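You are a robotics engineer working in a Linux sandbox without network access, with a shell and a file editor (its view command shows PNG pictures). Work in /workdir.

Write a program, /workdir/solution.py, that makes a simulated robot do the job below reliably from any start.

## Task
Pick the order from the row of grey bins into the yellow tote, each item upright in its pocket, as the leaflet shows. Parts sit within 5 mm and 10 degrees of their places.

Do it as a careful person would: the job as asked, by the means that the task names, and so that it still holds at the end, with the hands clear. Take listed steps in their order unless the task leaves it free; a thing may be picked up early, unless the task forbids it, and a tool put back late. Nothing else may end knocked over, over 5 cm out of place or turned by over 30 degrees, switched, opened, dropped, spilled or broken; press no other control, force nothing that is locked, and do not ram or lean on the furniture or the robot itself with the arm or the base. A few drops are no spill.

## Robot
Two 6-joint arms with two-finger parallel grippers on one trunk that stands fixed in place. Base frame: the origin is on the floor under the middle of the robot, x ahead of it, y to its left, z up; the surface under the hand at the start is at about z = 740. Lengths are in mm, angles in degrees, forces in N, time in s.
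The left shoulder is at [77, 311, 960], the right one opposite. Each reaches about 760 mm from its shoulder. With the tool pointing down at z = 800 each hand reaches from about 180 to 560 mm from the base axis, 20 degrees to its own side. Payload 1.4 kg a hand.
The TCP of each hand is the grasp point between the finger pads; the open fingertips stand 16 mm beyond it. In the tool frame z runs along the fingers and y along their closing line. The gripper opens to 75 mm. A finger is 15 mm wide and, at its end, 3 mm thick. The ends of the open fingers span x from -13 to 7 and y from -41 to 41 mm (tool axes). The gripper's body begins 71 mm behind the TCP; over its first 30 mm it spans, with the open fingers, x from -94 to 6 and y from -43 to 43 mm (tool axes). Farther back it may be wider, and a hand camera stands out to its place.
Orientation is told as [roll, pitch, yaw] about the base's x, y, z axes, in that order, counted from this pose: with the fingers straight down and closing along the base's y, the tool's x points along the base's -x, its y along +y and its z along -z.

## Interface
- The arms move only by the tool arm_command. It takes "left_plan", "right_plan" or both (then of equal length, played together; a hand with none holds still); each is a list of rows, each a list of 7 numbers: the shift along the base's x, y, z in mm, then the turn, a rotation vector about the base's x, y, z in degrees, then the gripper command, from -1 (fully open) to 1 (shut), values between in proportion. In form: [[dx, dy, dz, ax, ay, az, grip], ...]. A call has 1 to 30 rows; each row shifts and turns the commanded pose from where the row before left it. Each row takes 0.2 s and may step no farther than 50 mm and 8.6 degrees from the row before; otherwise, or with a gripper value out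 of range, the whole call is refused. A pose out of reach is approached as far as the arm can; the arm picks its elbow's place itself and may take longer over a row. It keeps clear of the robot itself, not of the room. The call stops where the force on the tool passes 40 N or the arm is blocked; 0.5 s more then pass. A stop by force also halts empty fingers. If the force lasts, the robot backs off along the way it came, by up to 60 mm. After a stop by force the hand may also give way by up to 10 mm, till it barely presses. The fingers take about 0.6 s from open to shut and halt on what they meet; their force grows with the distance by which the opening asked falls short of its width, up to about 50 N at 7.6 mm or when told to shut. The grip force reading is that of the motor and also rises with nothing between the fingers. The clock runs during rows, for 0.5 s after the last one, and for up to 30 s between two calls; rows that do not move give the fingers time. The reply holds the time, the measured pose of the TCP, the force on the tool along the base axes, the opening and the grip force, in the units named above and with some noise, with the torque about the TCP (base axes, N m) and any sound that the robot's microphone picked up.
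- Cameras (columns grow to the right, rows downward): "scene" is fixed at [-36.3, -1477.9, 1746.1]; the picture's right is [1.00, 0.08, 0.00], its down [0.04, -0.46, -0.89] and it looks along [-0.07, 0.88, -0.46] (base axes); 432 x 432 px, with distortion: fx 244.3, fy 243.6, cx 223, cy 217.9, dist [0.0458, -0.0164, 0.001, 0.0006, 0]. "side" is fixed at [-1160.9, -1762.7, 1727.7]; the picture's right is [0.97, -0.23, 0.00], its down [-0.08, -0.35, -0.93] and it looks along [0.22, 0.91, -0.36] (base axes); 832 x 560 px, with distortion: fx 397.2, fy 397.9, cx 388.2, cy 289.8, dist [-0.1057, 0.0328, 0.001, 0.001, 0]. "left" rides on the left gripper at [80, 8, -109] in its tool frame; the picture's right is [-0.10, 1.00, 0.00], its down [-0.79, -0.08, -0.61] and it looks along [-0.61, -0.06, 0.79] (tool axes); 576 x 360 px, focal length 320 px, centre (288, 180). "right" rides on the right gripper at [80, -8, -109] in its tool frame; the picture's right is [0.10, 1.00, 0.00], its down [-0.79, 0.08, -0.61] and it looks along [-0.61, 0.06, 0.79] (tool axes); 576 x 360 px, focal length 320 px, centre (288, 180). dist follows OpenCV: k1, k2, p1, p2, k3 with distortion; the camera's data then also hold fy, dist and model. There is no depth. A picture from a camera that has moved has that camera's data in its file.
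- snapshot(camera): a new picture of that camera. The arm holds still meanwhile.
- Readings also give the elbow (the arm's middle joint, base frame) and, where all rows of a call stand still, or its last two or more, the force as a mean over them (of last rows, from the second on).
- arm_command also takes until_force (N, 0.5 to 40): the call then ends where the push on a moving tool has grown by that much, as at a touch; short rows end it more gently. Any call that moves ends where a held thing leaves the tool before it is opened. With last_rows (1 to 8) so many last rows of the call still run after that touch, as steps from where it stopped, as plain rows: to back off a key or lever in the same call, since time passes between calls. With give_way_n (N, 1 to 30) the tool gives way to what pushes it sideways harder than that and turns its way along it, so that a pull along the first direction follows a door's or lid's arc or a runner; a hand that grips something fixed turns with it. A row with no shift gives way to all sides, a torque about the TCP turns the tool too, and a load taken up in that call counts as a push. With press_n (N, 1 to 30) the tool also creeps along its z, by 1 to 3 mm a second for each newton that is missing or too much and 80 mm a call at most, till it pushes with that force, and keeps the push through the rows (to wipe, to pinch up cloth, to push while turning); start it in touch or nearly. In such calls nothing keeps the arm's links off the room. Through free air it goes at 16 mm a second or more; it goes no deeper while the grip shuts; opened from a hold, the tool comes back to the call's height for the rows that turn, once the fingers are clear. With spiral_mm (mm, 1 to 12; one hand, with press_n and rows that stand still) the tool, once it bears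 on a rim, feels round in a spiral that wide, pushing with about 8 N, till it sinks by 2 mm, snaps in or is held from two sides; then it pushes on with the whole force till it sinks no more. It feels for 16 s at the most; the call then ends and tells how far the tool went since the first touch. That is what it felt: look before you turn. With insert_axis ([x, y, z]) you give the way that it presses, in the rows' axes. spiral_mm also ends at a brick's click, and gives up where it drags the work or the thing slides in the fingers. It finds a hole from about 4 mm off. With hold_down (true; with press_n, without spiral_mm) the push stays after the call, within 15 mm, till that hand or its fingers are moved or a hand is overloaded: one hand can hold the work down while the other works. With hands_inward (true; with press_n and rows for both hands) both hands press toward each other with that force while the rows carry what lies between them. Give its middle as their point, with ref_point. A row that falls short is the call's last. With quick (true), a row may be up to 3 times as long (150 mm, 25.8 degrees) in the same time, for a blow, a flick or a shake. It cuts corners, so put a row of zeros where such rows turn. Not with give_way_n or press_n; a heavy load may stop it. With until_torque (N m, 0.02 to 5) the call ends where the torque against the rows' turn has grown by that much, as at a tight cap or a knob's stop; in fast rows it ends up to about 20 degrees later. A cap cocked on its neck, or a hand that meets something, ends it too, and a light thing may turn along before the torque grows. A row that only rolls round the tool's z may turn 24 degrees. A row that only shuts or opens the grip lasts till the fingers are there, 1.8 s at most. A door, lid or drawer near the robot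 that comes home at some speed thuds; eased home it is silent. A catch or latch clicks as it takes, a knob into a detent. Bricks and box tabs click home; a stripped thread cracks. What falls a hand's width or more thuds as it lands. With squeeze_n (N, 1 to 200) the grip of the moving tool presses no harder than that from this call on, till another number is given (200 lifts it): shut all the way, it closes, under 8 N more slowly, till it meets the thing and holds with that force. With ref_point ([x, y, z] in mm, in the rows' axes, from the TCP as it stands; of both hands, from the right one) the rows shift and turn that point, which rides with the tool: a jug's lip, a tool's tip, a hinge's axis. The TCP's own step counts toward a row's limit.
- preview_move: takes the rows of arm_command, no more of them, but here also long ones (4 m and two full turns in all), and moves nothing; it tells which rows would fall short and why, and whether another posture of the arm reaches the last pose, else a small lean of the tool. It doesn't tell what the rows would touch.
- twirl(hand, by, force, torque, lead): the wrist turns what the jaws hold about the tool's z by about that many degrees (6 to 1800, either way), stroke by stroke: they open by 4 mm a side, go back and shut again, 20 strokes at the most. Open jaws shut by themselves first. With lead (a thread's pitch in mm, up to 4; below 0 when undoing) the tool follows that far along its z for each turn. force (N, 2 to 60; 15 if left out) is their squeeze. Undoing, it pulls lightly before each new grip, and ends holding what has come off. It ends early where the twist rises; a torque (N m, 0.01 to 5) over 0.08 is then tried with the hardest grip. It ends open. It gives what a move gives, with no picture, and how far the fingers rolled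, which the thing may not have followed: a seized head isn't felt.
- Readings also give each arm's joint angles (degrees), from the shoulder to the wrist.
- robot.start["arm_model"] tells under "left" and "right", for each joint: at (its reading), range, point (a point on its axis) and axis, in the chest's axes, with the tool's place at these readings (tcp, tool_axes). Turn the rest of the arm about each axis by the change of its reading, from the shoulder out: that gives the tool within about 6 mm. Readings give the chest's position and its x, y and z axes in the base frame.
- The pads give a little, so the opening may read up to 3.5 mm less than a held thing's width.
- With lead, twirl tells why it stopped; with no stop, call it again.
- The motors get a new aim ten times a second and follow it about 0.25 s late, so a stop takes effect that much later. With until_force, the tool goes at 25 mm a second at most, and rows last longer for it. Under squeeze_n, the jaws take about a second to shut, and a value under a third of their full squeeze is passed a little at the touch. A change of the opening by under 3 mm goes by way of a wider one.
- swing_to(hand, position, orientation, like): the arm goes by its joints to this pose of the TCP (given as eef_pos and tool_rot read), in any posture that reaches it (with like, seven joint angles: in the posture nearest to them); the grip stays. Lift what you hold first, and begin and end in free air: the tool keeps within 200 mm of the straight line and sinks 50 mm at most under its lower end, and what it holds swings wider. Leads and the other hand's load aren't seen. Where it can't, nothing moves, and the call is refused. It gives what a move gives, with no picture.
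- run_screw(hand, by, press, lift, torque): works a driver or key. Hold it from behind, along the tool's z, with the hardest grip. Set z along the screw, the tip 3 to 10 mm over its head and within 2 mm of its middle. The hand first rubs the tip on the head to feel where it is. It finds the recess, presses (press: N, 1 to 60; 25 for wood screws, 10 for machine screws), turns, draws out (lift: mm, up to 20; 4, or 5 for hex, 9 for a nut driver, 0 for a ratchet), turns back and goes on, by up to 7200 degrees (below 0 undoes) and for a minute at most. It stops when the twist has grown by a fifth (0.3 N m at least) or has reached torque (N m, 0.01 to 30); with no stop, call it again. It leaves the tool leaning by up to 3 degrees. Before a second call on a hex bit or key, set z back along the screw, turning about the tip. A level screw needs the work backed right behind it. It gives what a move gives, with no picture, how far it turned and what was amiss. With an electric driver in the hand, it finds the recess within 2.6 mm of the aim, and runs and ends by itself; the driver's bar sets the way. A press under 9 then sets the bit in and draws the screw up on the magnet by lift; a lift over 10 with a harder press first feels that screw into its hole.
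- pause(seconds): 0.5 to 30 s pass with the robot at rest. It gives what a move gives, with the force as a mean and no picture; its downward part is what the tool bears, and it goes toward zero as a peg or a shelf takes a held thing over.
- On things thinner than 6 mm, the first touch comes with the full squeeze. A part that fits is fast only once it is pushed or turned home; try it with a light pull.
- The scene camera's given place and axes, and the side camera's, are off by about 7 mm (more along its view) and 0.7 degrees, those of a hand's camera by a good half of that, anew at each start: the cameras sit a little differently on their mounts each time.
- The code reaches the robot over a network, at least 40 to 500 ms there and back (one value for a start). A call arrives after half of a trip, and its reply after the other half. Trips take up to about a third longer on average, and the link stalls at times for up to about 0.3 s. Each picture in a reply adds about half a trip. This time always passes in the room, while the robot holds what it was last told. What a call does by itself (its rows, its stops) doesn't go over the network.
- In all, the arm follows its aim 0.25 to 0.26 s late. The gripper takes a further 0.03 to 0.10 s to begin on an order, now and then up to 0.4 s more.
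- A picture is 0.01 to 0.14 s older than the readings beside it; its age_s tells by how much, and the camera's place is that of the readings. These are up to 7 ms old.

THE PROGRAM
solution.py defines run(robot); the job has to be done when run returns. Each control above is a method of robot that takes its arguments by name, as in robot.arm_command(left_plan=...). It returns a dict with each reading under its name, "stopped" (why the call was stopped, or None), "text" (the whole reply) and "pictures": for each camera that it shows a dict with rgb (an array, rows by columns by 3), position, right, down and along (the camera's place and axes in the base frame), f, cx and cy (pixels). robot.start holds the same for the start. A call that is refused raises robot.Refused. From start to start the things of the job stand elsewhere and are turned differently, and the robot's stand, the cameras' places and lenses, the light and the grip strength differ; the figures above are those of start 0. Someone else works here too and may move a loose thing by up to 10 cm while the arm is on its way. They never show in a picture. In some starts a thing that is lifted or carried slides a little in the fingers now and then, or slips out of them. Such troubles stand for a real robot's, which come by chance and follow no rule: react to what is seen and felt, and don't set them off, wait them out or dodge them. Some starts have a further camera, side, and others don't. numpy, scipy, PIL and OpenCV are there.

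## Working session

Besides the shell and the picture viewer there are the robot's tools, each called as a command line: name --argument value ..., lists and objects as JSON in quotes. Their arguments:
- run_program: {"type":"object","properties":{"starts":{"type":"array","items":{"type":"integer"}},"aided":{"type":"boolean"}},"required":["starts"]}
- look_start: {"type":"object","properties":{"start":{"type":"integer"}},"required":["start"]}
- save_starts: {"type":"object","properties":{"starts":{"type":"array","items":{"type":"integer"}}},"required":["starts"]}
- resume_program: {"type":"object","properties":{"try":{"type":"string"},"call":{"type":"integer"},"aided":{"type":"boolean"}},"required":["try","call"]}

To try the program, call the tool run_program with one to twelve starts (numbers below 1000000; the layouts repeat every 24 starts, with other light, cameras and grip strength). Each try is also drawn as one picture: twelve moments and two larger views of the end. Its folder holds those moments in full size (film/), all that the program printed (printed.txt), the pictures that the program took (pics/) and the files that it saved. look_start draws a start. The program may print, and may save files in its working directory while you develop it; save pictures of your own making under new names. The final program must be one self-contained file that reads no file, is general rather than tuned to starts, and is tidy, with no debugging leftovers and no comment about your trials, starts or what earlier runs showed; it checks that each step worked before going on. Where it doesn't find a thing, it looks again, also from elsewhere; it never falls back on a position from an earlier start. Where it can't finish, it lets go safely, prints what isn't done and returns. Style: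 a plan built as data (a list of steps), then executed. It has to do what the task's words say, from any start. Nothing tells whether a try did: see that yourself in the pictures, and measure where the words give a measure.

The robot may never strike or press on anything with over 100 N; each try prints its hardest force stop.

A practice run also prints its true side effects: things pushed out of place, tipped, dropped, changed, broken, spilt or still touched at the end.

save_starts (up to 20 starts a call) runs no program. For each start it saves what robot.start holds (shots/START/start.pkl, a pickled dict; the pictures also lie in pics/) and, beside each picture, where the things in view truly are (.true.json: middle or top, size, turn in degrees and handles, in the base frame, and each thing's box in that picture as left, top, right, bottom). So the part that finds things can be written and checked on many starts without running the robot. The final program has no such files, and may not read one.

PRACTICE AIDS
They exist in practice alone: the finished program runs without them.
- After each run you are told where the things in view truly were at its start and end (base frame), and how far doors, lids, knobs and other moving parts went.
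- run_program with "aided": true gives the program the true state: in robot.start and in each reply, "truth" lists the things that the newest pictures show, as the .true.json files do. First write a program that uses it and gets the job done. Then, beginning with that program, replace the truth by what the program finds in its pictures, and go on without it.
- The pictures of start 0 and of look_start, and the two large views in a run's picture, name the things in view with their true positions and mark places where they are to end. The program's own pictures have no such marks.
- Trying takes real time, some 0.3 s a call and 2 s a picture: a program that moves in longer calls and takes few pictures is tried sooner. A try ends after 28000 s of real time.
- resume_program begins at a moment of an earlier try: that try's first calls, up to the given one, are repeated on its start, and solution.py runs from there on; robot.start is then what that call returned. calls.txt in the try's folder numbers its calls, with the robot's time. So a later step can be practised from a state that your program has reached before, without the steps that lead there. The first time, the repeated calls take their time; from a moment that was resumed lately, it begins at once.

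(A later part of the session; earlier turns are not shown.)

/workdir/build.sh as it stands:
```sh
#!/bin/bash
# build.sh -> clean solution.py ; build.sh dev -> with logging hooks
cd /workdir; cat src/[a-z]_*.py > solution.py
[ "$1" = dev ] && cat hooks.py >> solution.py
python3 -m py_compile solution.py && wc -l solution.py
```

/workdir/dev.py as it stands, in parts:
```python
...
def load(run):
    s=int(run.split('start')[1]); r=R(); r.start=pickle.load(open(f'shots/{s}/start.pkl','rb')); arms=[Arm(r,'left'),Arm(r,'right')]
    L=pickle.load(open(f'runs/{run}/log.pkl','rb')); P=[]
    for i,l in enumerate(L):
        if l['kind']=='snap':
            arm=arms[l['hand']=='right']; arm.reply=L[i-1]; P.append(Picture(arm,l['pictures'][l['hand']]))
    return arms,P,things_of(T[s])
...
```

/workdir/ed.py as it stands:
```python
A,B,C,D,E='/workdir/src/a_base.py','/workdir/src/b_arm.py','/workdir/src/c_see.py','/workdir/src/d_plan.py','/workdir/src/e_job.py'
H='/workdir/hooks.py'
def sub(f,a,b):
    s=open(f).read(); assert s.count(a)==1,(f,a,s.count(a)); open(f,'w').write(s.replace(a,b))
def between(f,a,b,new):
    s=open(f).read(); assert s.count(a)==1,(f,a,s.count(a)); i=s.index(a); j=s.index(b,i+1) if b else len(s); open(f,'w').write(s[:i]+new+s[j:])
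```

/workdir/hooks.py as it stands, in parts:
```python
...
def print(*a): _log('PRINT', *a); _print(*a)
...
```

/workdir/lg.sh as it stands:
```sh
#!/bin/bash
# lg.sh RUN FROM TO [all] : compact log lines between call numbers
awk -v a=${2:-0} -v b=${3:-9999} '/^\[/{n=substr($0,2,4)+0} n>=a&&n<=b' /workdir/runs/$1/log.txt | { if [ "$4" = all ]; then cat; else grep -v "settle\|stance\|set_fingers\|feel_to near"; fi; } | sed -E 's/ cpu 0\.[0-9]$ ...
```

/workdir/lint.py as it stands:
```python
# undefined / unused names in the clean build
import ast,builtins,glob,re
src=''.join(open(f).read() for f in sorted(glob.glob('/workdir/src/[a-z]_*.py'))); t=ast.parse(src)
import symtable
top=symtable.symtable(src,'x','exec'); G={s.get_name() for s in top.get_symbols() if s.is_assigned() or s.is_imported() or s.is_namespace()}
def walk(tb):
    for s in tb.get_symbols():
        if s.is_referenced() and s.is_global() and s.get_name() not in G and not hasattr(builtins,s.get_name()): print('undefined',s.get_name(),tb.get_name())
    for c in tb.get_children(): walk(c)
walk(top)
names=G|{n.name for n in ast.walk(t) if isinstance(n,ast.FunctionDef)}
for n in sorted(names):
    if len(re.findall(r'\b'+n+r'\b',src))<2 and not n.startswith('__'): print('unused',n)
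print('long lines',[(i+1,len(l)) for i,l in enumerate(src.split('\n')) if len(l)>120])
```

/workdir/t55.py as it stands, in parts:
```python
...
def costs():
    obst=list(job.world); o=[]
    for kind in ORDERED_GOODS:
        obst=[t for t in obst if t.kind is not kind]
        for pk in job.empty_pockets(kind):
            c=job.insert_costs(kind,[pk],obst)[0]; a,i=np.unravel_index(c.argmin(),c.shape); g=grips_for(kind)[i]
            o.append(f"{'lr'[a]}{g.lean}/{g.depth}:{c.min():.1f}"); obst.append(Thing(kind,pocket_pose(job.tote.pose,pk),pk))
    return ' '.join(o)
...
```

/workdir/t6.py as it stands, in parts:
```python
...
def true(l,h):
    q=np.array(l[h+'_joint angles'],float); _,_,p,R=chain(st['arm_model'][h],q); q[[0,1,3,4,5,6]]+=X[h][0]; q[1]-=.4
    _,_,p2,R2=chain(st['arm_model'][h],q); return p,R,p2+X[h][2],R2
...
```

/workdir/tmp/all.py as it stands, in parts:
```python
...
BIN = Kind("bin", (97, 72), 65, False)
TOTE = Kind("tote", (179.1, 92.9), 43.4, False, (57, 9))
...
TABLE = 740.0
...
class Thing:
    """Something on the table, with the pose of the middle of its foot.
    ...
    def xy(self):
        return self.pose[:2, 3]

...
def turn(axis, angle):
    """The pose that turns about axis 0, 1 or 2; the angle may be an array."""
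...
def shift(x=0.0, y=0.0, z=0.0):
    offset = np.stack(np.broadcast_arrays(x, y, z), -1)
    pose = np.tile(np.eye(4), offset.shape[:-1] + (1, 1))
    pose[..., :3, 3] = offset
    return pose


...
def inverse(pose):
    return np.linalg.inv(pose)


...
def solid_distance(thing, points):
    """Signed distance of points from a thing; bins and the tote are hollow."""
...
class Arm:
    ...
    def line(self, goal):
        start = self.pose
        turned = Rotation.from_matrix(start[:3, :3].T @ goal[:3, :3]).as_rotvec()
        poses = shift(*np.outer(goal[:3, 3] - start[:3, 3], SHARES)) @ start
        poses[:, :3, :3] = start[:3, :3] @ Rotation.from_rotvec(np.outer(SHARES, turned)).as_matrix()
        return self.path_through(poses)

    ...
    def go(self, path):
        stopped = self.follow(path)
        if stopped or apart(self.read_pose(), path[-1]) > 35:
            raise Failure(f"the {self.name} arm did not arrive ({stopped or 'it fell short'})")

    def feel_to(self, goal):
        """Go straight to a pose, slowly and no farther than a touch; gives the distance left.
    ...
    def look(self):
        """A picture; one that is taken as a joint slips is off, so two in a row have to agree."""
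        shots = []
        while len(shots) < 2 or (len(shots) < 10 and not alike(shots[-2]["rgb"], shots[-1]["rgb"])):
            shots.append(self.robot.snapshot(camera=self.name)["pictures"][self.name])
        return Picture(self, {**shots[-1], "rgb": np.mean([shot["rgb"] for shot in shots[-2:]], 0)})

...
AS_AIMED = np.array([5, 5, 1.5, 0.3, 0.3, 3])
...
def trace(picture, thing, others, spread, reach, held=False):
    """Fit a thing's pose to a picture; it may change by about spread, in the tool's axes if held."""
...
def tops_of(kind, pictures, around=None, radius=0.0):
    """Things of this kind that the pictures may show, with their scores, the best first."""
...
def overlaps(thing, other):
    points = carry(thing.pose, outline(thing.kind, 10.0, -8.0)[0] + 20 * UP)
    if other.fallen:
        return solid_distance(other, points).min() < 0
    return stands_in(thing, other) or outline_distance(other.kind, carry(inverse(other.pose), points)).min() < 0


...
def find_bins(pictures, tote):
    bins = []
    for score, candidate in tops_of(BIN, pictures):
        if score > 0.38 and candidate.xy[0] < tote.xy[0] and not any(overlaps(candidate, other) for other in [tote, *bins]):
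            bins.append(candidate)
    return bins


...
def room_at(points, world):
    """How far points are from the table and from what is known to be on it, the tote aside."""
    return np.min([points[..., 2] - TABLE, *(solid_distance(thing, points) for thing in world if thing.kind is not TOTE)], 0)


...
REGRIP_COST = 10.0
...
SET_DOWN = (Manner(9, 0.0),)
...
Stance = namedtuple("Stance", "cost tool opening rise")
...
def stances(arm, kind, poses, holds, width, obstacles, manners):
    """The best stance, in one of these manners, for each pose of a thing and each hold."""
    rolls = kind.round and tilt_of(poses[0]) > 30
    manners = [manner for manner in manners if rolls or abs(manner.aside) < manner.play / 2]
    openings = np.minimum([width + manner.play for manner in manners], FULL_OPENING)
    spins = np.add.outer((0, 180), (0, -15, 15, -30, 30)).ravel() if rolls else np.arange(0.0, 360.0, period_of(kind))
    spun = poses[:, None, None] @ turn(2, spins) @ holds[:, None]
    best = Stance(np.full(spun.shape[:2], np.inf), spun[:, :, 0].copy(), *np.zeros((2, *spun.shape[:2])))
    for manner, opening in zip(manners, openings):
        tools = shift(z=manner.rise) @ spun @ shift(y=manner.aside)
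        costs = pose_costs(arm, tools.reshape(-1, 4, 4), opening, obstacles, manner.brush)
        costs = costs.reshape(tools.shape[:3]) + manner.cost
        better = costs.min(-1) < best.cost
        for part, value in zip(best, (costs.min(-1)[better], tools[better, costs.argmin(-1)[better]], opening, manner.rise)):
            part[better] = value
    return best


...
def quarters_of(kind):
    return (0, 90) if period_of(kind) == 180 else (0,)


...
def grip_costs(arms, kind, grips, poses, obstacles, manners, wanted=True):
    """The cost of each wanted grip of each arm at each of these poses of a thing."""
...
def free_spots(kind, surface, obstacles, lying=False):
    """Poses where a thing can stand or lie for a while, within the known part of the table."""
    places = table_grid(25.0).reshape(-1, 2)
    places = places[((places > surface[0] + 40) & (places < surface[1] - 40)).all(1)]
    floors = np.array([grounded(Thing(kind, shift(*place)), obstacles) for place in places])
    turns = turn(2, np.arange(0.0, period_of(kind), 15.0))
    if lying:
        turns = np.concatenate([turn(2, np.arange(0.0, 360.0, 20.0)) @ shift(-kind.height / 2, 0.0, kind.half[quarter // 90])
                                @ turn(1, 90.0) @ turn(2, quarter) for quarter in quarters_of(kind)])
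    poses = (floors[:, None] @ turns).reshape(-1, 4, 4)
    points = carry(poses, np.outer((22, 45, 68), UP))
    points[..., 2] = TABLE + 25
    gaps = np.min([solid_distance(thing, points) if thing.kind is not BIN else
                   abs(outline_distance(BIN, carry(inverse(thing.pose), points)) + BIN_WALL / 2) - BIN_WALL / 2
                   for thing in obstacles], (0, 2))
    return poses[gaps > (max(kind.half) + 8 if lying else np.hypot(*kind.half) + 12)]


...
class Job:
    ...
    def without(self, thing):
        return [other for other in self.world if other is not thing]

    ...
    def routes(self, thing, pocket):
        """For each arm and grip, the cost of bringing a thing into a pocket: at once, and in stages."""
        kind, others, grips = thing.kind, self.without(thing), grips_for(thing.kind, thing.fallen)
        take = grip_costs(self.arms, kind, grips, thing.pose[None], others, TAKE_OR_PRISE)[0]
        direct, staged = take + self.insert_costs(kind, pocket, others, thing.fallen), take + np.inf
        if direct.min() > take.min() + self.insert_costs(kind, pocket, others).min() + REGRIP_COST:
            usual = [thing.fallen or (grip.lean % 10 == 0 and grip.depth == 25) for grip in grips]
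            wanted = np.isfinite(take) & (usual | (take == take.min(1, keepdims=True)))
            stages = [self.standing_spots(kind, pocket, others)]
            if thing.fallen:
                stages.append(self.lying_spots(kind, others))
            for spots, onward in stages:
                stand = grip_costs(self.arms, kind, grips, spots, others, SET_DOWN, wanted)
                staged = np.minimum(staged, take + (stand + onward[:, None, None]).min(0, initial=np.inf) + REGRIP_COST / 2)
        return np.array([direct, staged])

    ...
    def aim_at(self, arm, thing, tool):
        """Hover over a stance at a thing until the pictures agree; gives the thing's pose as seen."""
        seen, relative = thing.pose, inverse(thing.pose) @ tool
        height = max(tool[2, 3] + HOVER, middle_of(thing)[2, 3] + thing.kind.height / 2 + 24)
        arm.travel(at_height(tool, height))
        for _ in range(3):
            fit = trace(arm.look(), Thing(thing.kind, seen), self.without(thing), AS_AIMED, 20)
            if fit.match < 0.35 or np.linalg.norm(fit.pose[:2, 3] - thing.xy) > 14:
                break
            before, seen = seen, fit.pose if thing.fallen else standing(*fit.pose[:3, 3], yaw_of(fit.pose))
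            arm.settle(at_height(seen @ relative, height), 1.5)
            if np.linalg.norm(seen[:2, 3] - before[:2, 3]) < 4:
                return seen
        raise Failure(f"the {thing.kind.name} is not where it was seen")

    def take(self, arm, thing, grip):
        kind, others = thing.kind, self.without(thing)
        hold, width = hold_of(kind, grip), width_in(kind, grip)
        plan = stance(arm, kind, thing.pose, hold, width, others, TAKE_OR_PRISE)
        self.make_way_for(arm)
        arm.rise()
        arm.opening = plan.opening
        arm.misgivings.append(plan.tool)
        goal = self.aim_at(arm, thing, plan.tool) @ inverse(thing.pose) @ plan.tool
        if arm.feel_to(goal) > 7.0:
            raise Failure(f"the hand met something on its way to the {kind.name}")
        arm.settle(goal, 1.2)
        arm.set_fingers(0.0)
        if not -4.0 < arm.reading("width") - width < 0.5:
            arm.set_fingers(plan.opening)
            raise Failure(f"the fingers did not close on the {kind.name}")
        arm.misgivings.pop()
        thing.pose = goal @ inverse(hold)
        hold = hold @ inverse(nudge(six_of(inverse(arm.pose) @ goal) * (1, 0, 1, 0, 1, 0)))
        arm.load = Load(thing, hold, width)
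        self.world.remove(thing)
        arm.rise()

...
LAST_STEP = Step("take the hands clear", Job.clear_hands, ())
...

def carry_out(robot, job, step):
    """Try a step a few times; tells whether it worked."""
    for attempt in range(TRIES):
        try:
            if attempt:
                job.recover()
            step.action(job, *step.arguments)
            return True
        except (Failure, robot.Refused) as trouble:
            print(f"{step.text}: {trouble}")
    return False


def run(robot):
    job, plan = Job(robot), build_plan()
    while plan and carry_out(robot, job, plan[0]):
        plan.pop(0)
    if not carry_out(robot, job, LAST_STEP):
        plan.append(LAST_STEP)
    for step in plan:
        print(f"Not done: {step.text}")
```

View /workdir/tmp/m.png

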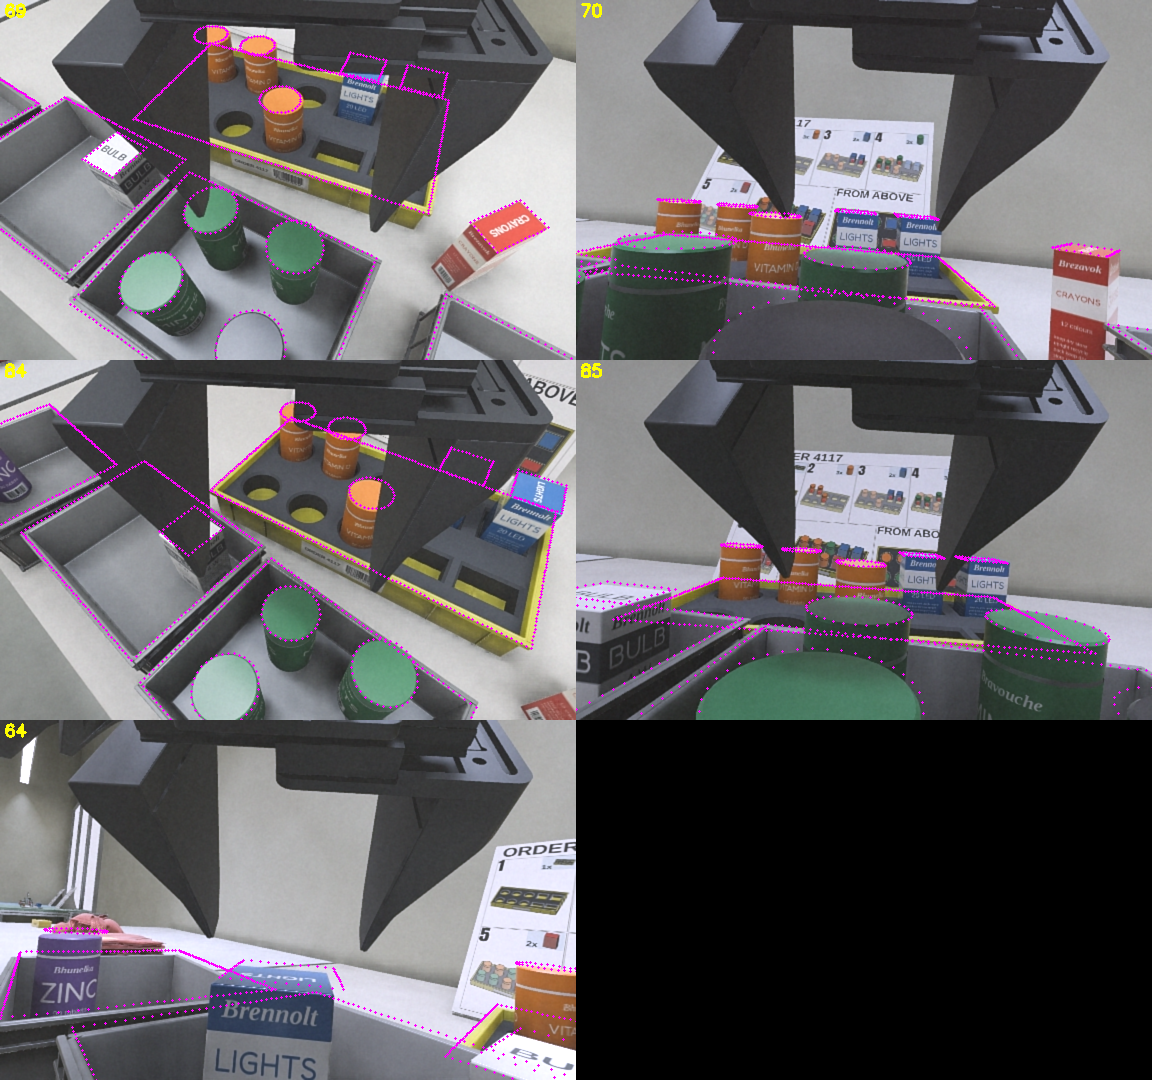

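```bash
cd /workdir && python3 - <<'EOF'
from ed import *
sub(E,'''        seen, relative = thing.pose, inverse(thing.pose) @ tool
''','''        def fit_near(pose):
            return trace(arm.look(), Thing(thing.kind, pose), self.without(thing), AS_AIMED, 20)

        seen, relative = thing.pose, inverse(thing.pose) @ tool
''')
sub(E,'''            fit = trace(arm.look(), Thing(thing.kind, seen), self.without(thing), AS_AIMED, 20)
''','''            fit = fit_near(seen)
            if fit.match < 0.35:                # a neighbour hides less of it from more steeply
                arm.go(arm.line(arm.pose @ turn(1, 15.0)))
                fit = fit_near(seen)
''')
EOF
W=190 ./lg.sh 027_start49 515 700 all | cut -c1-190 | head -110
```

```text
[515 1018] held pic 92 match 0.80 tilt 0 [1.6 0.7 0.5 0.5 -0.1 -0.1]
[516 1024] feel_to near l miss [-2.1 -0.3 2.1] [-0.1 0.1 -0.] F [0.4, -0.9, 0.8] q [-1. 48. 65. 43. -3. 3.]
[518 1024] held pic 93 match 0.84 tilt 0 [-0.2 0. 1.3 -0.1 -0.5 -0.2]
[518 1024] bring_over 3 1 0 cost 0.2 open 53.0 rise 0.0 [583.5 281.9 814.5] hd -8 lean 25 clear [12.] room 39.4
[518 1024] trace lower_into pic 93 tote match 0.93 n 54 change [-0.6 -2.2 -0.5 -0.1 -0. -0.2] at [628.6 142.9 739.8]
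[522 1030] settle l miss [-0.8 0.1 -1.4] [0. 0.3 -0.1] F [-0.4, 0.4, -2.0] q [-2. 49. 66. 42. -3. 3.]
[523 1032] feel_to SHORT 5 l miss [-0.5 -0.7 4.5] [-0. -0.3 0.] F [-2.4, 0.3, -0.1] q [-2. 49. 68. 38. -3. 3.]
[524 1034] feel_to near l miss [-0.4 -0. -0.1] [-0. -0. 0.] F [0.4, 0.1, 0.9] q [-2. 50. 70. 36. -3. 3.]
[525 1035] feel_to near l miss [1. 0.3 0.7] [-0. 0. 0.] F [0.4, 0.3, 3.7] q [-2. 51. 71. 34. -3. 3.]
[525 1035] lower_into True
[526 1037] set_fingers l 53.0 53.0 0.1
[526 1037] insert True
[532 1042] shots 4
[532 1042] trace find_tote pic 94 tote match 0.96 n 156 change [-0. 0.1 -0.2 -0.1 -0. 0.] at [629.2 145.2 739.8]
[532 1042] trace sits_right pic 94 mint ti match 0.73 n 58 change [1.5 -2.9 -4. -1.6 0.8 -0.6] at [583.9 279.1 741.8]
[532 1042] fill ========= crayon box 1
[532 1042] choose_thing cra(362,-329,175|0.00) (2, -1)
[536 1052] refresh cra(362,-330,176|0.00) loose 2
[536 1052] find_again cra(362,-330,176|0.00) [362.3 -330. 786.] [0. 0. 10.]
[536 1052] choose_grip (2, -1) right Grip(lean=40, depth=25, quarter=90, short=0.0) True
[536 1052] stance cost 1.2 open 74.0 rise 0.0 [362.3 -330. 807.] hd 86 lean 40 clear [17.9] room 12.6
[540 1059] trace aim_at pic 96 crayon match 0.98 n 55 change [1.3 -0.3 0.5 0.2 -0.1 0.3] at [363.7 -330.3 740.5]
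[542 1063] settle r miss [1.4 -0.1 0.2] [0.2 -0.1 -0.1] F [0.8, -1.1, 0.6] q [-20. 19. 115. 58. 38. -106.]
[543 1066] feel_to near r miss [0.4 0.2 1.8] [0.2 -0. -0.2] F [-0.5, -0.4, 2.1] q [-20. 24. 119. 47. 38. -106.]
[546 1070] settle r miss [-0.5 -0.2 -0.1] [0. -0.1 0.1] F [1.7, -1.6, -1.0] q [-21. 25. 119. 47. 38. -106.]
[547 1073] set_fingers r 0.0 50.8 28.3
[551 1079] held pic 97 match 0.89 tilt 3 [0.7 -0.3 -0.9 -0.2 -0.6 -1.1]
[552 1086] feel_to near r miss [0.3 -1.4 -2.5] [0.2 -0.1 0.1] F [1.5, 0.7, 1.0] q [34. 57. 53. 31. -19. 31.]
[554 1086] held pic 98 match 0.93 tilt 0 [0.1 -0.2 -0.7 -0.4 -0.2 -0.1]
[554 1086] bring_over 3 1 0 cost 0.6 open 61.0 rise 0.0 [589.6 6.1 813.9] hd 2 lean 40 clear [13.7] room 21.6
[554 1086] trace lower_into pic 98 tote match 0.97 n 35 change [0.8 -0.4 0.6 0. -0. -0.1] at [630. 144.9 740.4]
[556 1090] settle r miss [0.1 0.2 -0.1] [0.1 0.2 0.1] F [-4.8, -3.1, -0.7] q [34. 58. 53. 30. -19. 31.]
[557 1091] feel_to near r miss [-0.8 0.7 1.6] [-0. 0.1 0.] F [0.7, 0.7, 1.1] q [34. 58. 56. 27. -19. 31.]
[558 1093] feel_to near r miss [-0.1 -0.1 -0.2] [-0.1 0. -0.1] F [1.6, 1.0, -0.2] q [34. 58. 58. 25. -19. 31.]
[559 1094] feel_to near r miss [0.7 -1. 0.7] [0. -0.1 0.1] F [1.0, 0.2, 2.3] q [34. 59. 60. 23. -19. 31.]
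[559 1094] lower_into True
[560 1096] set_fingers r 61.0 60.7 0.0
[560 1096] insert True
[565 1104] shots 3
[565 1104] trace find_tote pic 99 tote match 0.96 n 112 change [-2.3 1.7 -0.2 0. -0. 0.2] at [626.9 147. 739.8]
[565 1104] trace sits_right pic 99 crayon match 0.90 n 73 change [-0.7 0.7 -0.6 1. -0.5 0.5] at [587.5 8.4 745.4]
[565 1104] fill ========= crayon box 2
[565 1104] choose_thing cra(432,-131,146|0.00) (1, -1)
[568 1108] refresh cra(431,-132,146|0.00) loose 1
[568 1108] find_again cra(431,-132,146|0.00) [431.2 -132. 790.] [0. 0. 10.]
[568 1108] choose_grip (1, -1) right Grip(lean=50, depth=6, quarter=90, short=0.0) True
[568 1108] stance cost 1.0 open 74.0 rise 0.0 [431.2 -132. 830.] hd 56 lean 50 clear [9.4] room 39.8
[572 1114] trace aim_at pic 101 crayon match 0.93 n 26 change [0.2 -0.9 0.6 0. 0. 0.2] at [431.4 -132.9 744.6]
[576 1121] settle r miss [-0.7 0.2 -0.8] [-0.2 0.1 -0.1] F [2.9, 0.7, -1.6] q [15. 10. 131. -6. 31. -24.]
[577 1123] feel_to near r miss [-2.6 -2.3 -0.4] [-0.1 0.4 0.4] F [-0.8, 0.1, 1.1] q [15. 16. 135. -15. 30. -24.]
[578 1125] settle r miss [-0. 0.5 -0.2] [-0. 0. -0.1] F [-1.1, -2.3, 0.0] q [15. 16. 135. -16. 30. -23.]
[579 1127] set_fingers r 0.0 50.8 27.0
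[583 1133] SLID pic 102 match 0.93 tilt 4 [0.4 6.4 -8. 1.7 -0.1 -0.1]
[583 1133] bring_over 3 1 0 None
[583 1133] insert False
[586 1140] held pic 103 match 0.96 tilt 0 [0.2 0.6 0.8 1.5 -0.1 -0.1]
[587 1144] feel_to near r miss [0.4 -1.8 3.] [0.1 -0.6 0.8] F [-0.4, 0.5, 0.0] q [33. 9. 124. 17. -41. 59.]
[589 1144] held pic 104 match 0.95 tilt 1 [0.1 0.9 -5. 1.8 0. 0.5]
[589 1144] bring_over 1 240 0 cost 0.8 open 61.0 rise 0.0 [419. -169.2 839.9] hd -30 lean 47 clear [31.1] room 46.9
[590 1147] settle r miss [-0.6 -0.6 -1.2] [-0. 0.1 0.1] F [0.3, 1.7, 1.3] q [32. 13. 127. 11. -40. 58.]
[591 1149] reply stopped in row 2 (right hand): the force on the tool changed by as much as was asked; the commanded pose now lies on the row's line, as far along as t
[592 1150] feel_to SHORT 7 r miss [3.9 -0.9 5.6] [0.2 -1.6 0.4] F [0.2, 0.3, 6.3] q [33. 15. 128. 6. -41. 58.]
[593 1152] set_fingers r 61.0 61.4 0.0
[594 1154] stand_aside cra(426,-172,-120|0.00) cpu 1.2
[594 1154] choose_thing cra(426,-172,-120|0.00) (1, -1)
[597 1157] refresh cra(421,-171,60|0.00) loose 1
[597 1157] find_again cra(421,-171,60|0.00) [420.6 -170.6 790.] [0. 0. 10.]
[597 1157] choose_grip (1, -1) left Grip(lean=40, depth=18, quarter=90, short=0.0) True
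[597 1157] stance cost 0.2 open 74.0 rise 0.0 [420.6 -170.6 818.] hd -30 lean 40 clear [25.2] room 31.5
[602 1171] trace aim_at pic 106 crayon match 0.93 n 52 change [-0.8 3.5 1.1 -0.2 0. -0.8] at [419.7 -167. 745.1]
[604 1175] settle l miss [0.1 -0.1 0.2] [0. -0.2 0.1] F [3.7, -5.5, 0.2] q [-55. 54. 59. 30. 16. -22.]
[605 1178] feel_to SHORT 7 l miss [0.7 -0.3 7.3] [0.3 -0.4 -0.] F [-1.0, 1.4, 1.1] q [-55. 56. 64. 24. 15. -22.]
[605 1178] PRINT put crayon box 2 into its pocket: the hand met something on its way to the crayon box
[631 1208] shots 5
[650 1235] trace find_tote pic 119 tote match 0.98 n 113 change [2.7 -1.6 -0.5 -0.1 0. -0.2] at [629.6 145.3 739.5]
[650 1235] take_stock tot(630,145,-88|0.00) vit(671,215,-88|0.00) vit(669,284,-88|0.00) vit(587,144,-88|0.00) fai(676,9,-88|0.00) fai(674,78,-88|0.00) min(673,147,-88|0.00) min(585,213,-88|0
[650 1235] fill ========= crayon box 2
[650 1235] choose_thing cra(420,-169,60|0.00) (1, -1)
[654 1253] refresh cra(421,-170,60|0.00) loose 1
[654 1253] find_again cra(421,-170,60|0.00) [420.7 -170.2 790.] [0. 0. 10.]
[654 1253] choose_grip (1, -1) right Grip(lean=55, depth=12, quarter=90, short=0.0) True
[654 1253] stance cost 1.1 open 74.0 rise 0.0 [420.7 -170.2 824.] hd -30 lean 55 clear [25.1] room 40.7
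[658 1259] trace aim_at pic 121 crayon match 0.94 n 31 change [0.6 1.9 -0.1 0. -0. -0.6] at [421.3 -168.3 743.9]
[661 1264] settle r miss [-0.5 -0.1 -0.9] [-0. -0. -0.] F [1.9, 2.3, -0.1] q [36. 12. 129. 6. -48. 58.]
[662 1267] feel_to near r miss [-0.9 -0.4 1.2] [0.2 -0. 0.1] F [0.2, 0.0, 2.1] q [36. 19. 132. -3. -48. 59.]
[664 1269] settle r miss [0.7 0.2 -0.2] [0. -0.2 0.3] F [1.8, 2.2, -2.0] q [36. 19. 132. -4. -48. 58.]
[665 1272] set_fingers r 0.0 50.8 27.8
[669 1278] held pic 122 match 0.93 tilt 2 [0.8 4.7 -3.7 2.2 -0.4 -0.6]
[670 1281] reply stopped in row 3 (right hand): the force on the tool changed by as much as was asked; the commanded pose now lies on the row's line, as far along as t
[671 1284] feel_to near r miss [1.7 -0.1 3.2] [0.1 -0.9 0.5] F [0.9, 0.7, 0.4] q [42. 58. 54. 17. -31. 32.]
[673 1284] held pic 123 match 0.97 tilt 1 [0.4 1.4 -3.1 -0.3 -0.3 -0.3]
[673 1284] bring_over 3 1 0 cost 2.7 open 61.0 rise 0.0 [588.2 75.3 828.2] hd 2 lean 55 clear [5.3] room 22.0
[673 1284] trace lower_into pic 123 tote match 0.00 n 0 change [0. 0. 0. -0. 0. 0.] at [629.6 145.3 739.5]
[677 1291] settle r miss [0.7 0.9 1.1] [-0.2 -0.1 0.1] F [-1.5, -2.4, -2.0] q [42. 59. 55. 16. -31. 32.]
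[678 1292] feel_to SHORT 5 r miss [-0.4 -0.5 4.8] [-0.1 -0.1 0.1] F [0.1, -0.4, 0.2] q [42. 59. 58. 13. -31. 32.]
[679 1294] feel_to near r miss [-0.1 -1.2 -0.6] [-0. -0. 0.1] F [1.0, 1.1, 1.1] q [42. 59. 60. 11. -31. 32.]
[680 1296] feel_to near r miss [-0.6 0.3 2.2] [-0.1 -0.3 0.] F [2.5, 2.2, 2.8] q [42. 60. 62. 8. -31. 32.]
[680 1296] lower_into True
[681 1297] set_fingers r 61.0 60.7 0.0
[681 1297] insert True
[685 1304] trace find_tote pic 124 tote match 0.98 n 99 change [-0.6 -0.7 0.5 0.1 -0. -0.] at [629. 144.6 740.5]
[685 1304] trace sits_right pic 124 crayon match 0.94 n 87 change [-0.2 -0.8 -0.1 0.5 -0.3 0.7] at [587.6 73.7 746.5]
[686 1309] end cpu 126.681642065
```

```bash
cd /workdir && python3 - <<'EOF'
from ed import *
sub(E,"        if arm.feel_to(goal) > 7.0:\n","        if arm.feel_to(goal) > (7.0 if arm.reply[\"stopped\"] else 11.0):\n")
sub(E,"def carry_out(robot, job, step):","def carry_out(job, step):")
sub(E,"        except (Failure, robot.Refused) as trouble:\n","        except Exception as trouble:            # whatever it was, the hands still have to come free\n")
sub(E,"carry_out(robot, job, plan[0])","carry_out(job, plan[0])")
sub(E,"carry_out(robot, job, LAST_STEP)","carry_out(job, LAST_STEP)")
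EOF
./build.sh; python3 lint.py; ls shots/0 shots/0/pics; python3 -c "
import json;d=json.load(open('shots/0/pics/000_scene.true.json'));print(type(d)); 
for t in (d if isinstance(d,list) else d.get('things',d)): print(str(t)[:260])" | head -30
```

```text
1901 solution.py
unused run
long lines [(998, 124), (1037, 125), (1225, 125), (1279, 125), (1581, 124)]
shots/0:
pics
start.pkl

shots/0/pics:
000_left.json
000_left.png
000_left.true.json
000_right.json
000_right.png
000_right.true.json
000_scene.json
000_scene.png
000_scene.true.json
000_side.json
000_side.png
000_side.true.json
<class 'dict'>
{'name': 'order tote', 'centre': [610.0, 66.0, 762.0], 'size': [359.0, 186.0, 44.0], 'yaw': -83.0, 'tilt': 0, 'foot_top_z': [740.0, 784.0], 'box': [307, 232, 355, 265]}
{'name': 'mint tin', 'centre': [326.0, -31.0, 787.0], 'size': [44.0, 44.0, 86.0], 'yaw': -96.0, 'tilt': 0, 'foot_top_z': [744.0, 830.0], 'box': [288, 243, 295, 257]}
{'name': 'mint tin', 'centre': [565.0, -242.0, 783.0], 'size': [44.0, 44.0, 86.0], 'yaw': -82.0, 'tilt': 0, 'foot_top_z': [740.0, 826.0], 'box': [332, 264, 343, 280]}
{'name': 'vitamin jar', 'centre': [564.0, 345.0, 783.0], 'size': [44.0, 44.0, 86.0], 'yaw': -173.0, 'tilt': 0, 'foot_top_z': [740.0, 826.0], 'box': [309, 220, 316, 229]}
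{'name': 'crayon box', 'centre': [316.0, -231.0, 790.0], 'size': [52.0, 28.0, 92.0], 'yaw': 10.0, 'tilt': 0, 'foot_top_z': [744.0, 836.0], 'box': [290, 261, 301, 275]}
{'name': 'crayon box', 'centre': [391.0, -429.0, 786.0], 'size': [52.0, 28.0, 92.0], 'yaw': -121.0, 'tilt': 0, 'foot_top_z': [740.0, 832.0], 'box': [311, 282, 321, 302]}
{'name': 'vitamin jar', 'centre': [347.0, 346.0, 787.0], 'size': [44.0, 44.0, 86.0], 'yaw': 60.0, 'tilt': 0, 'foot_top_z': [744.0, 830.0], 'box': [283, 219, 288, 224]}
{'name': 'vitamin jar', 'centre': [546.0, 427.0, 783.0], 'size': [44.0, 44.0, 86.0], 'yaw': -144.0, 'tilt': 0, 'foot_top_z': [740.0, 826.0]}
{'name': 'mint tin', 'centre': [401.0, -114.0, 787.0], 'size': [44.0, 44.0, 86.0], 'yaw': -22.0, 'tilt': 0, 'foot_top_z': [744.0, 830.0], 'box': [301, 250, 309, 260]}
{'name': 'fairy light box', 'centre': [413.0, 207.0, 789.0], 'size': [44.0, 44.0, 90.0], 'yaw': 111.0, 'tilt': 0, 'foot_top_z': [744.0, 834.0]}
{'name': 'fairy light box', 'centre': [334.0, 103.0, 789.0], 'size': [44.0, 44.0, 90.0], 'yaw': -95.0, 'tilt': 0, 'foot_top_z': [744.0, 834.0], 'box': [285, 232, 292, 241]}
{'name': 'liquorice tin', 'centre': [327.0, -117.0, 787.0], 'size': [44.0, 44.0, 86.0], 'yaw': -135.0, 'tilt': 0, 'foot_top_z': [744.0, 830.0], 'box': [290, 250, 297, 260]}
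{'name': 'zinc jar', 'centre': [329.0, 448.0, 787.0], 'size': [44.0, 44.0, 86.0], 'yaw': -73.0, 'tilt': 0, 'foot_top_z': [744.0, 830.0], 'box': [279, 213, 283, 224]}
{'name': 'third pick bin', 'centre': [361.0, -71.0, 772.0], 'size': [194.0, 144.0, 65.0], 'yaw': -88.0, 'tilt': 0, 'foot_top_z': [740.0, 805.0], 'box': [283, 243, 313, 268]}
{'name': 'first pick bin', 'centre': [361.0, 405.0, 772.0], 'size': [194.0, 144.0, 65.0], 'yaw': -94.0, 'tilt': 0, 'foot_top_z': [740.0, 805.0], 'box': [275, 214, 296, 232]}
{'name': 'fourth pick bin', 'centre': [365.0, -304.0, 772.0], 'size': [194.0, 144.0, 65.0], 'yaw': -83.0, 'tilt': 0, 'foot_top_z': [740.0, 805.0], 'box': [288, 263, 326, 296]}
```

View /workdir/start0/pics/000_side.png

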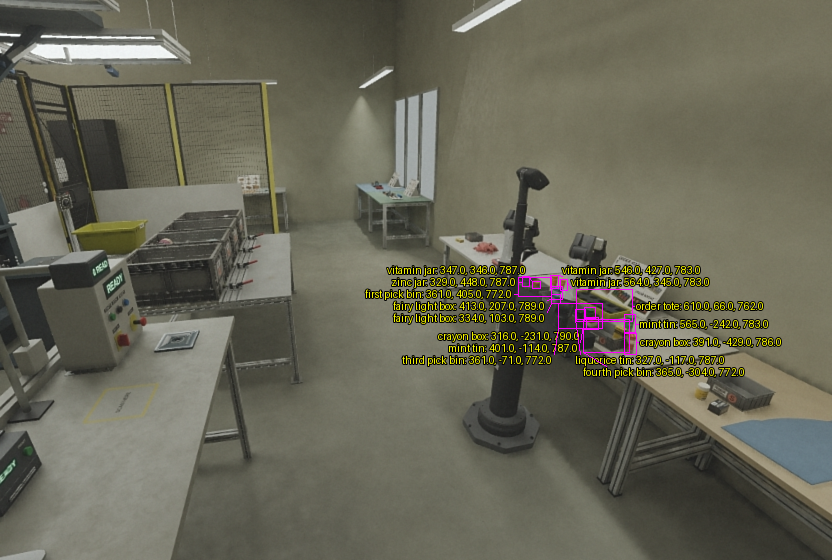

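```bash
cd /workdir && ls runs | head -20 | tr '\n' ' '; ls runs/006_start0 runs/006_start0/pics | tr '\n' ' '; ls tmp | tr '\n' ' '
```

```text
002_start1 003_start0 005_start0 005_start18 005_start4 006_start0 007_start0 008_start1 008_start10 008_start13 008_start17 008_start2 008_start3 008_start6 008_start8 009_start18 010_start0 011_start0 011_start5 012_start0 runs/006_start0: calls.txt film film.png log.pkl pics printed.txt solution.py  runs/006_start0/pics: 000_left.json 000_left.png 000_right.json 000_right.png 000_scene.json 000_scene.png 000_side.json 000_side.png 005_left.json 005_left.png 007_left.json 007_left.png 010_left.json 010_left.png 012_left.json 012_left.png 015_left.json 015_left.png 017_left.json 017_left.png 021_left.json 021_left.png 023_left.json 023_left.png a.txt all.py b.txt cal.pkl cal2.pkl cases.pkl f.txt f1.txt f2.txt fits.pkl fits2.pkl flaws.pkl held.pkl holds.pkl holds0.pkl holds1.pkl m.png m1.png m2.png o1 o2 truth.pkl 
```

```bash
cd /workdir && python3 - <<'EOF'
import cv2,glob,numpy as np
fs=sorted(glob.glob('runs/006_start0/pics/0[012]*_left.png'))[1:]
ims=[cv2.imread(f)[::-1,::-1] for f in fs]
cv2.imwrite('tmp/m.png',np.vstack([np.hstack(ims[i:i+2]) for i in range(0,8,2)]))
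EOF
```

```text
(no output)
```

View /workdir/tmp/m.png

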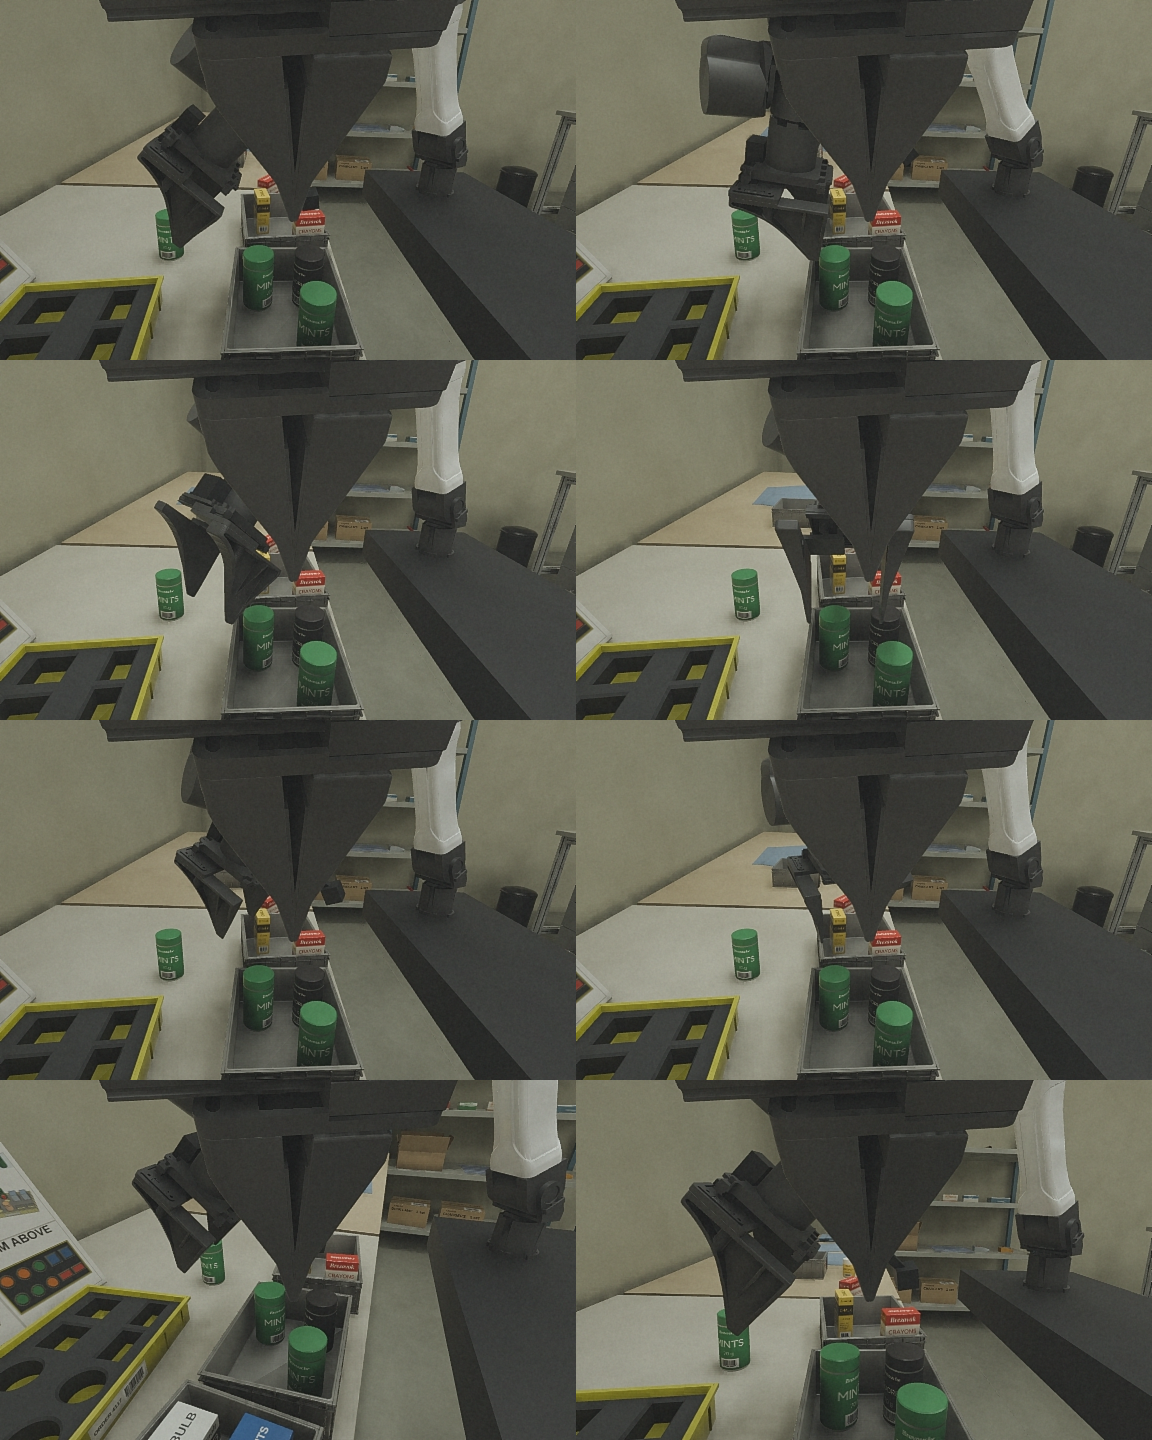

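```bash
cd /workdir && python3 - <<'EOF'
import cv2,glob,numpy as np,json
fs=sorted(glob.glob('runs/003_start0/pics/*.png')+glob.glob('runs/002_start1/pics/*.png')+glob.glob('runs/005_start0/pics/*.png'))
best=[]
for f in fs:
    j=json.load(open(f[:-4]+'.json'))
    if '000_' in f: continue
    p=np.array(j['position']);a=np.array(j['along']); 
    if a[0]>0.6: best.append((round(p[0]),f,np.round(a,2)))
best.sort(key=lambda b:-b[0]); print(best[:6])
ims=[cv2.resize(cv2.convertScaleAbs(cv2.imread(b[1])[::-1,::-1].copy(),alpha=1.2),None,fx=2,fy=2,interpolation=cv2.INTER_CUBIC) for b in best[:2]]
cv2.imwrite('tmp/m.png',np.vstack(ims))
EOF
```

```text
[(456, 'runs/005_start0/pics/025_right.png', array([ 0.78,  0.59, -0.23])), (453, 'runs/005_start0/pics/022_right.png', array([ 0.74,  0.56, -0.38])), (451, 'runs/005_start0/pics/027_right.png', array([ 0.8 ,  0.6 , -0.05])), (444, 'runs/005_start0/pics/057_left.png', array([ 0.82, -0.42, -0.39])), (436, 'runs/005_start0/pics/060_left.png', array([ 0.87, -0.44, -0.23])), (432, 'runs/005_start0/pics/062_left.png', array([ 0.89, -0.45, -0.05]))]
```

View /workdir/tmp/m.png

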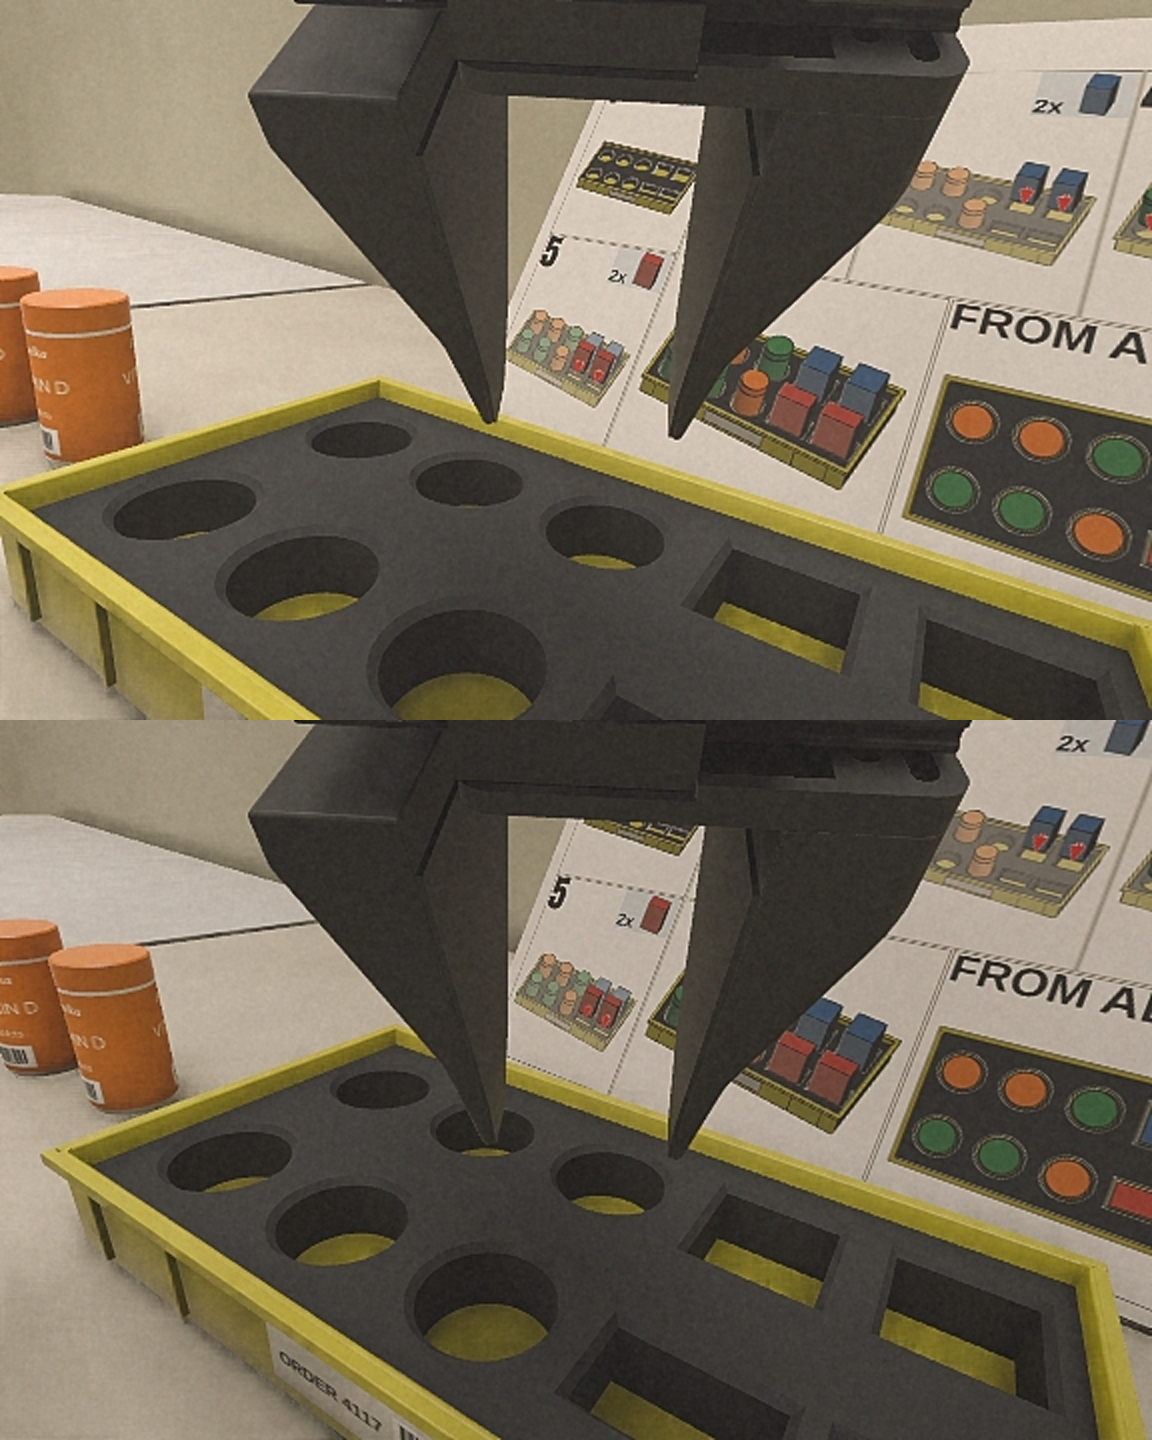

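```bash
cd /workdir && python3 - <<'EOF'
from ed import *
sub(C,'''    bins = []
    for score, candidate in tops_of(BIN, pictures):
        if score > 0.38 and candidate.xy[0] < tote.xy[0] and not any(overlaps(candidate, other) for other in [tote, *bins]):
            bins.append(candidate)
''','''    bins = []
    for score, box in tops_of(BIN, pictures):
        if score > 0.38 and box.xy[0] < tote.xy[0] and not any(overlaps(box, other) for other in [tote, *bins]):
            bins.append(box)
''')
sub(C,'''    return np.min([points[..., 2] - TABLE, *(solid_distance(thing, points) for thing in world if thing.kind is not TOTE)], 0)
''','''    distances = [solid_distance(thing, points) for thing in world if thing.kind is not TOTE]
    return np.min([points[..., 2] - TABLE, *distances], 0)
''')
sub(D,'''        for part, value in zip(best, (costs.min(-1)[better], tools[better, costs.argmin(-1)[better]], opening, manner.rise)):
            part[better] = value
''','''        found = Stance(costs.min(-1)[better], tools[better, costs.argmin(-1)[better]], opening, manner.rise)
        for part, value in zip(best, found):
            part[better] = value
''')
sub(D,'''    """The best stance, in one of these manners, for each pose of a thing and each hold."""
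''','''    """The best stance, in one of these manners, for each pose of a thing and each hold.

    The hand may go round the thing's axis as far as its shape allows: a little if it lies and is round.
    """
''')
sub(D,'''        turns = np.concatenate([turn(2, np.arange(0.0, 360.0, 20.0)) @ shift(-kind.height / 2, 0.0, kind.half[quarter // 90])
                                @ turn(1, 90.0) @ turn(2, quarter) for quarter in quarters_of(kind)])
''','''        laid = [shift(-kind.height / 2, 0.0, kind.half[quarter // 90]) @ turn(1, 90.0) @ turn(2, quarter)
                for quarter in quarters_of(kind)]
        turns = np.concatenate([turn(2, np.arange(0.0, 360.0, 20.0)) @ pose for pose in laid])
''')
sub(E,'''                stand = grip_costs(self.arms, kind, grips, spots, others, SET_DOWN, wanted)
                staged = np.minimum(staged, take + (stand + onward[:, None, None]).min(0, initial=np.inf) + REGRIP_COST / 2)
''','''                rest = grip_costs(self.arms, kind, grips, spots, others, SET_DOWN, wanted) + onward[:, None, None]
                staged = np.minimum(staged, take + rest.min(0, initial=np.inf) + REGRIP_COST / 2)
''')
EOF
./build.sh; python3 lint.py; cp -r src old/src_029; ./build.sh dev
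```

```text
1907 solution.py
unused run
long lines []
2000 solution.py
```

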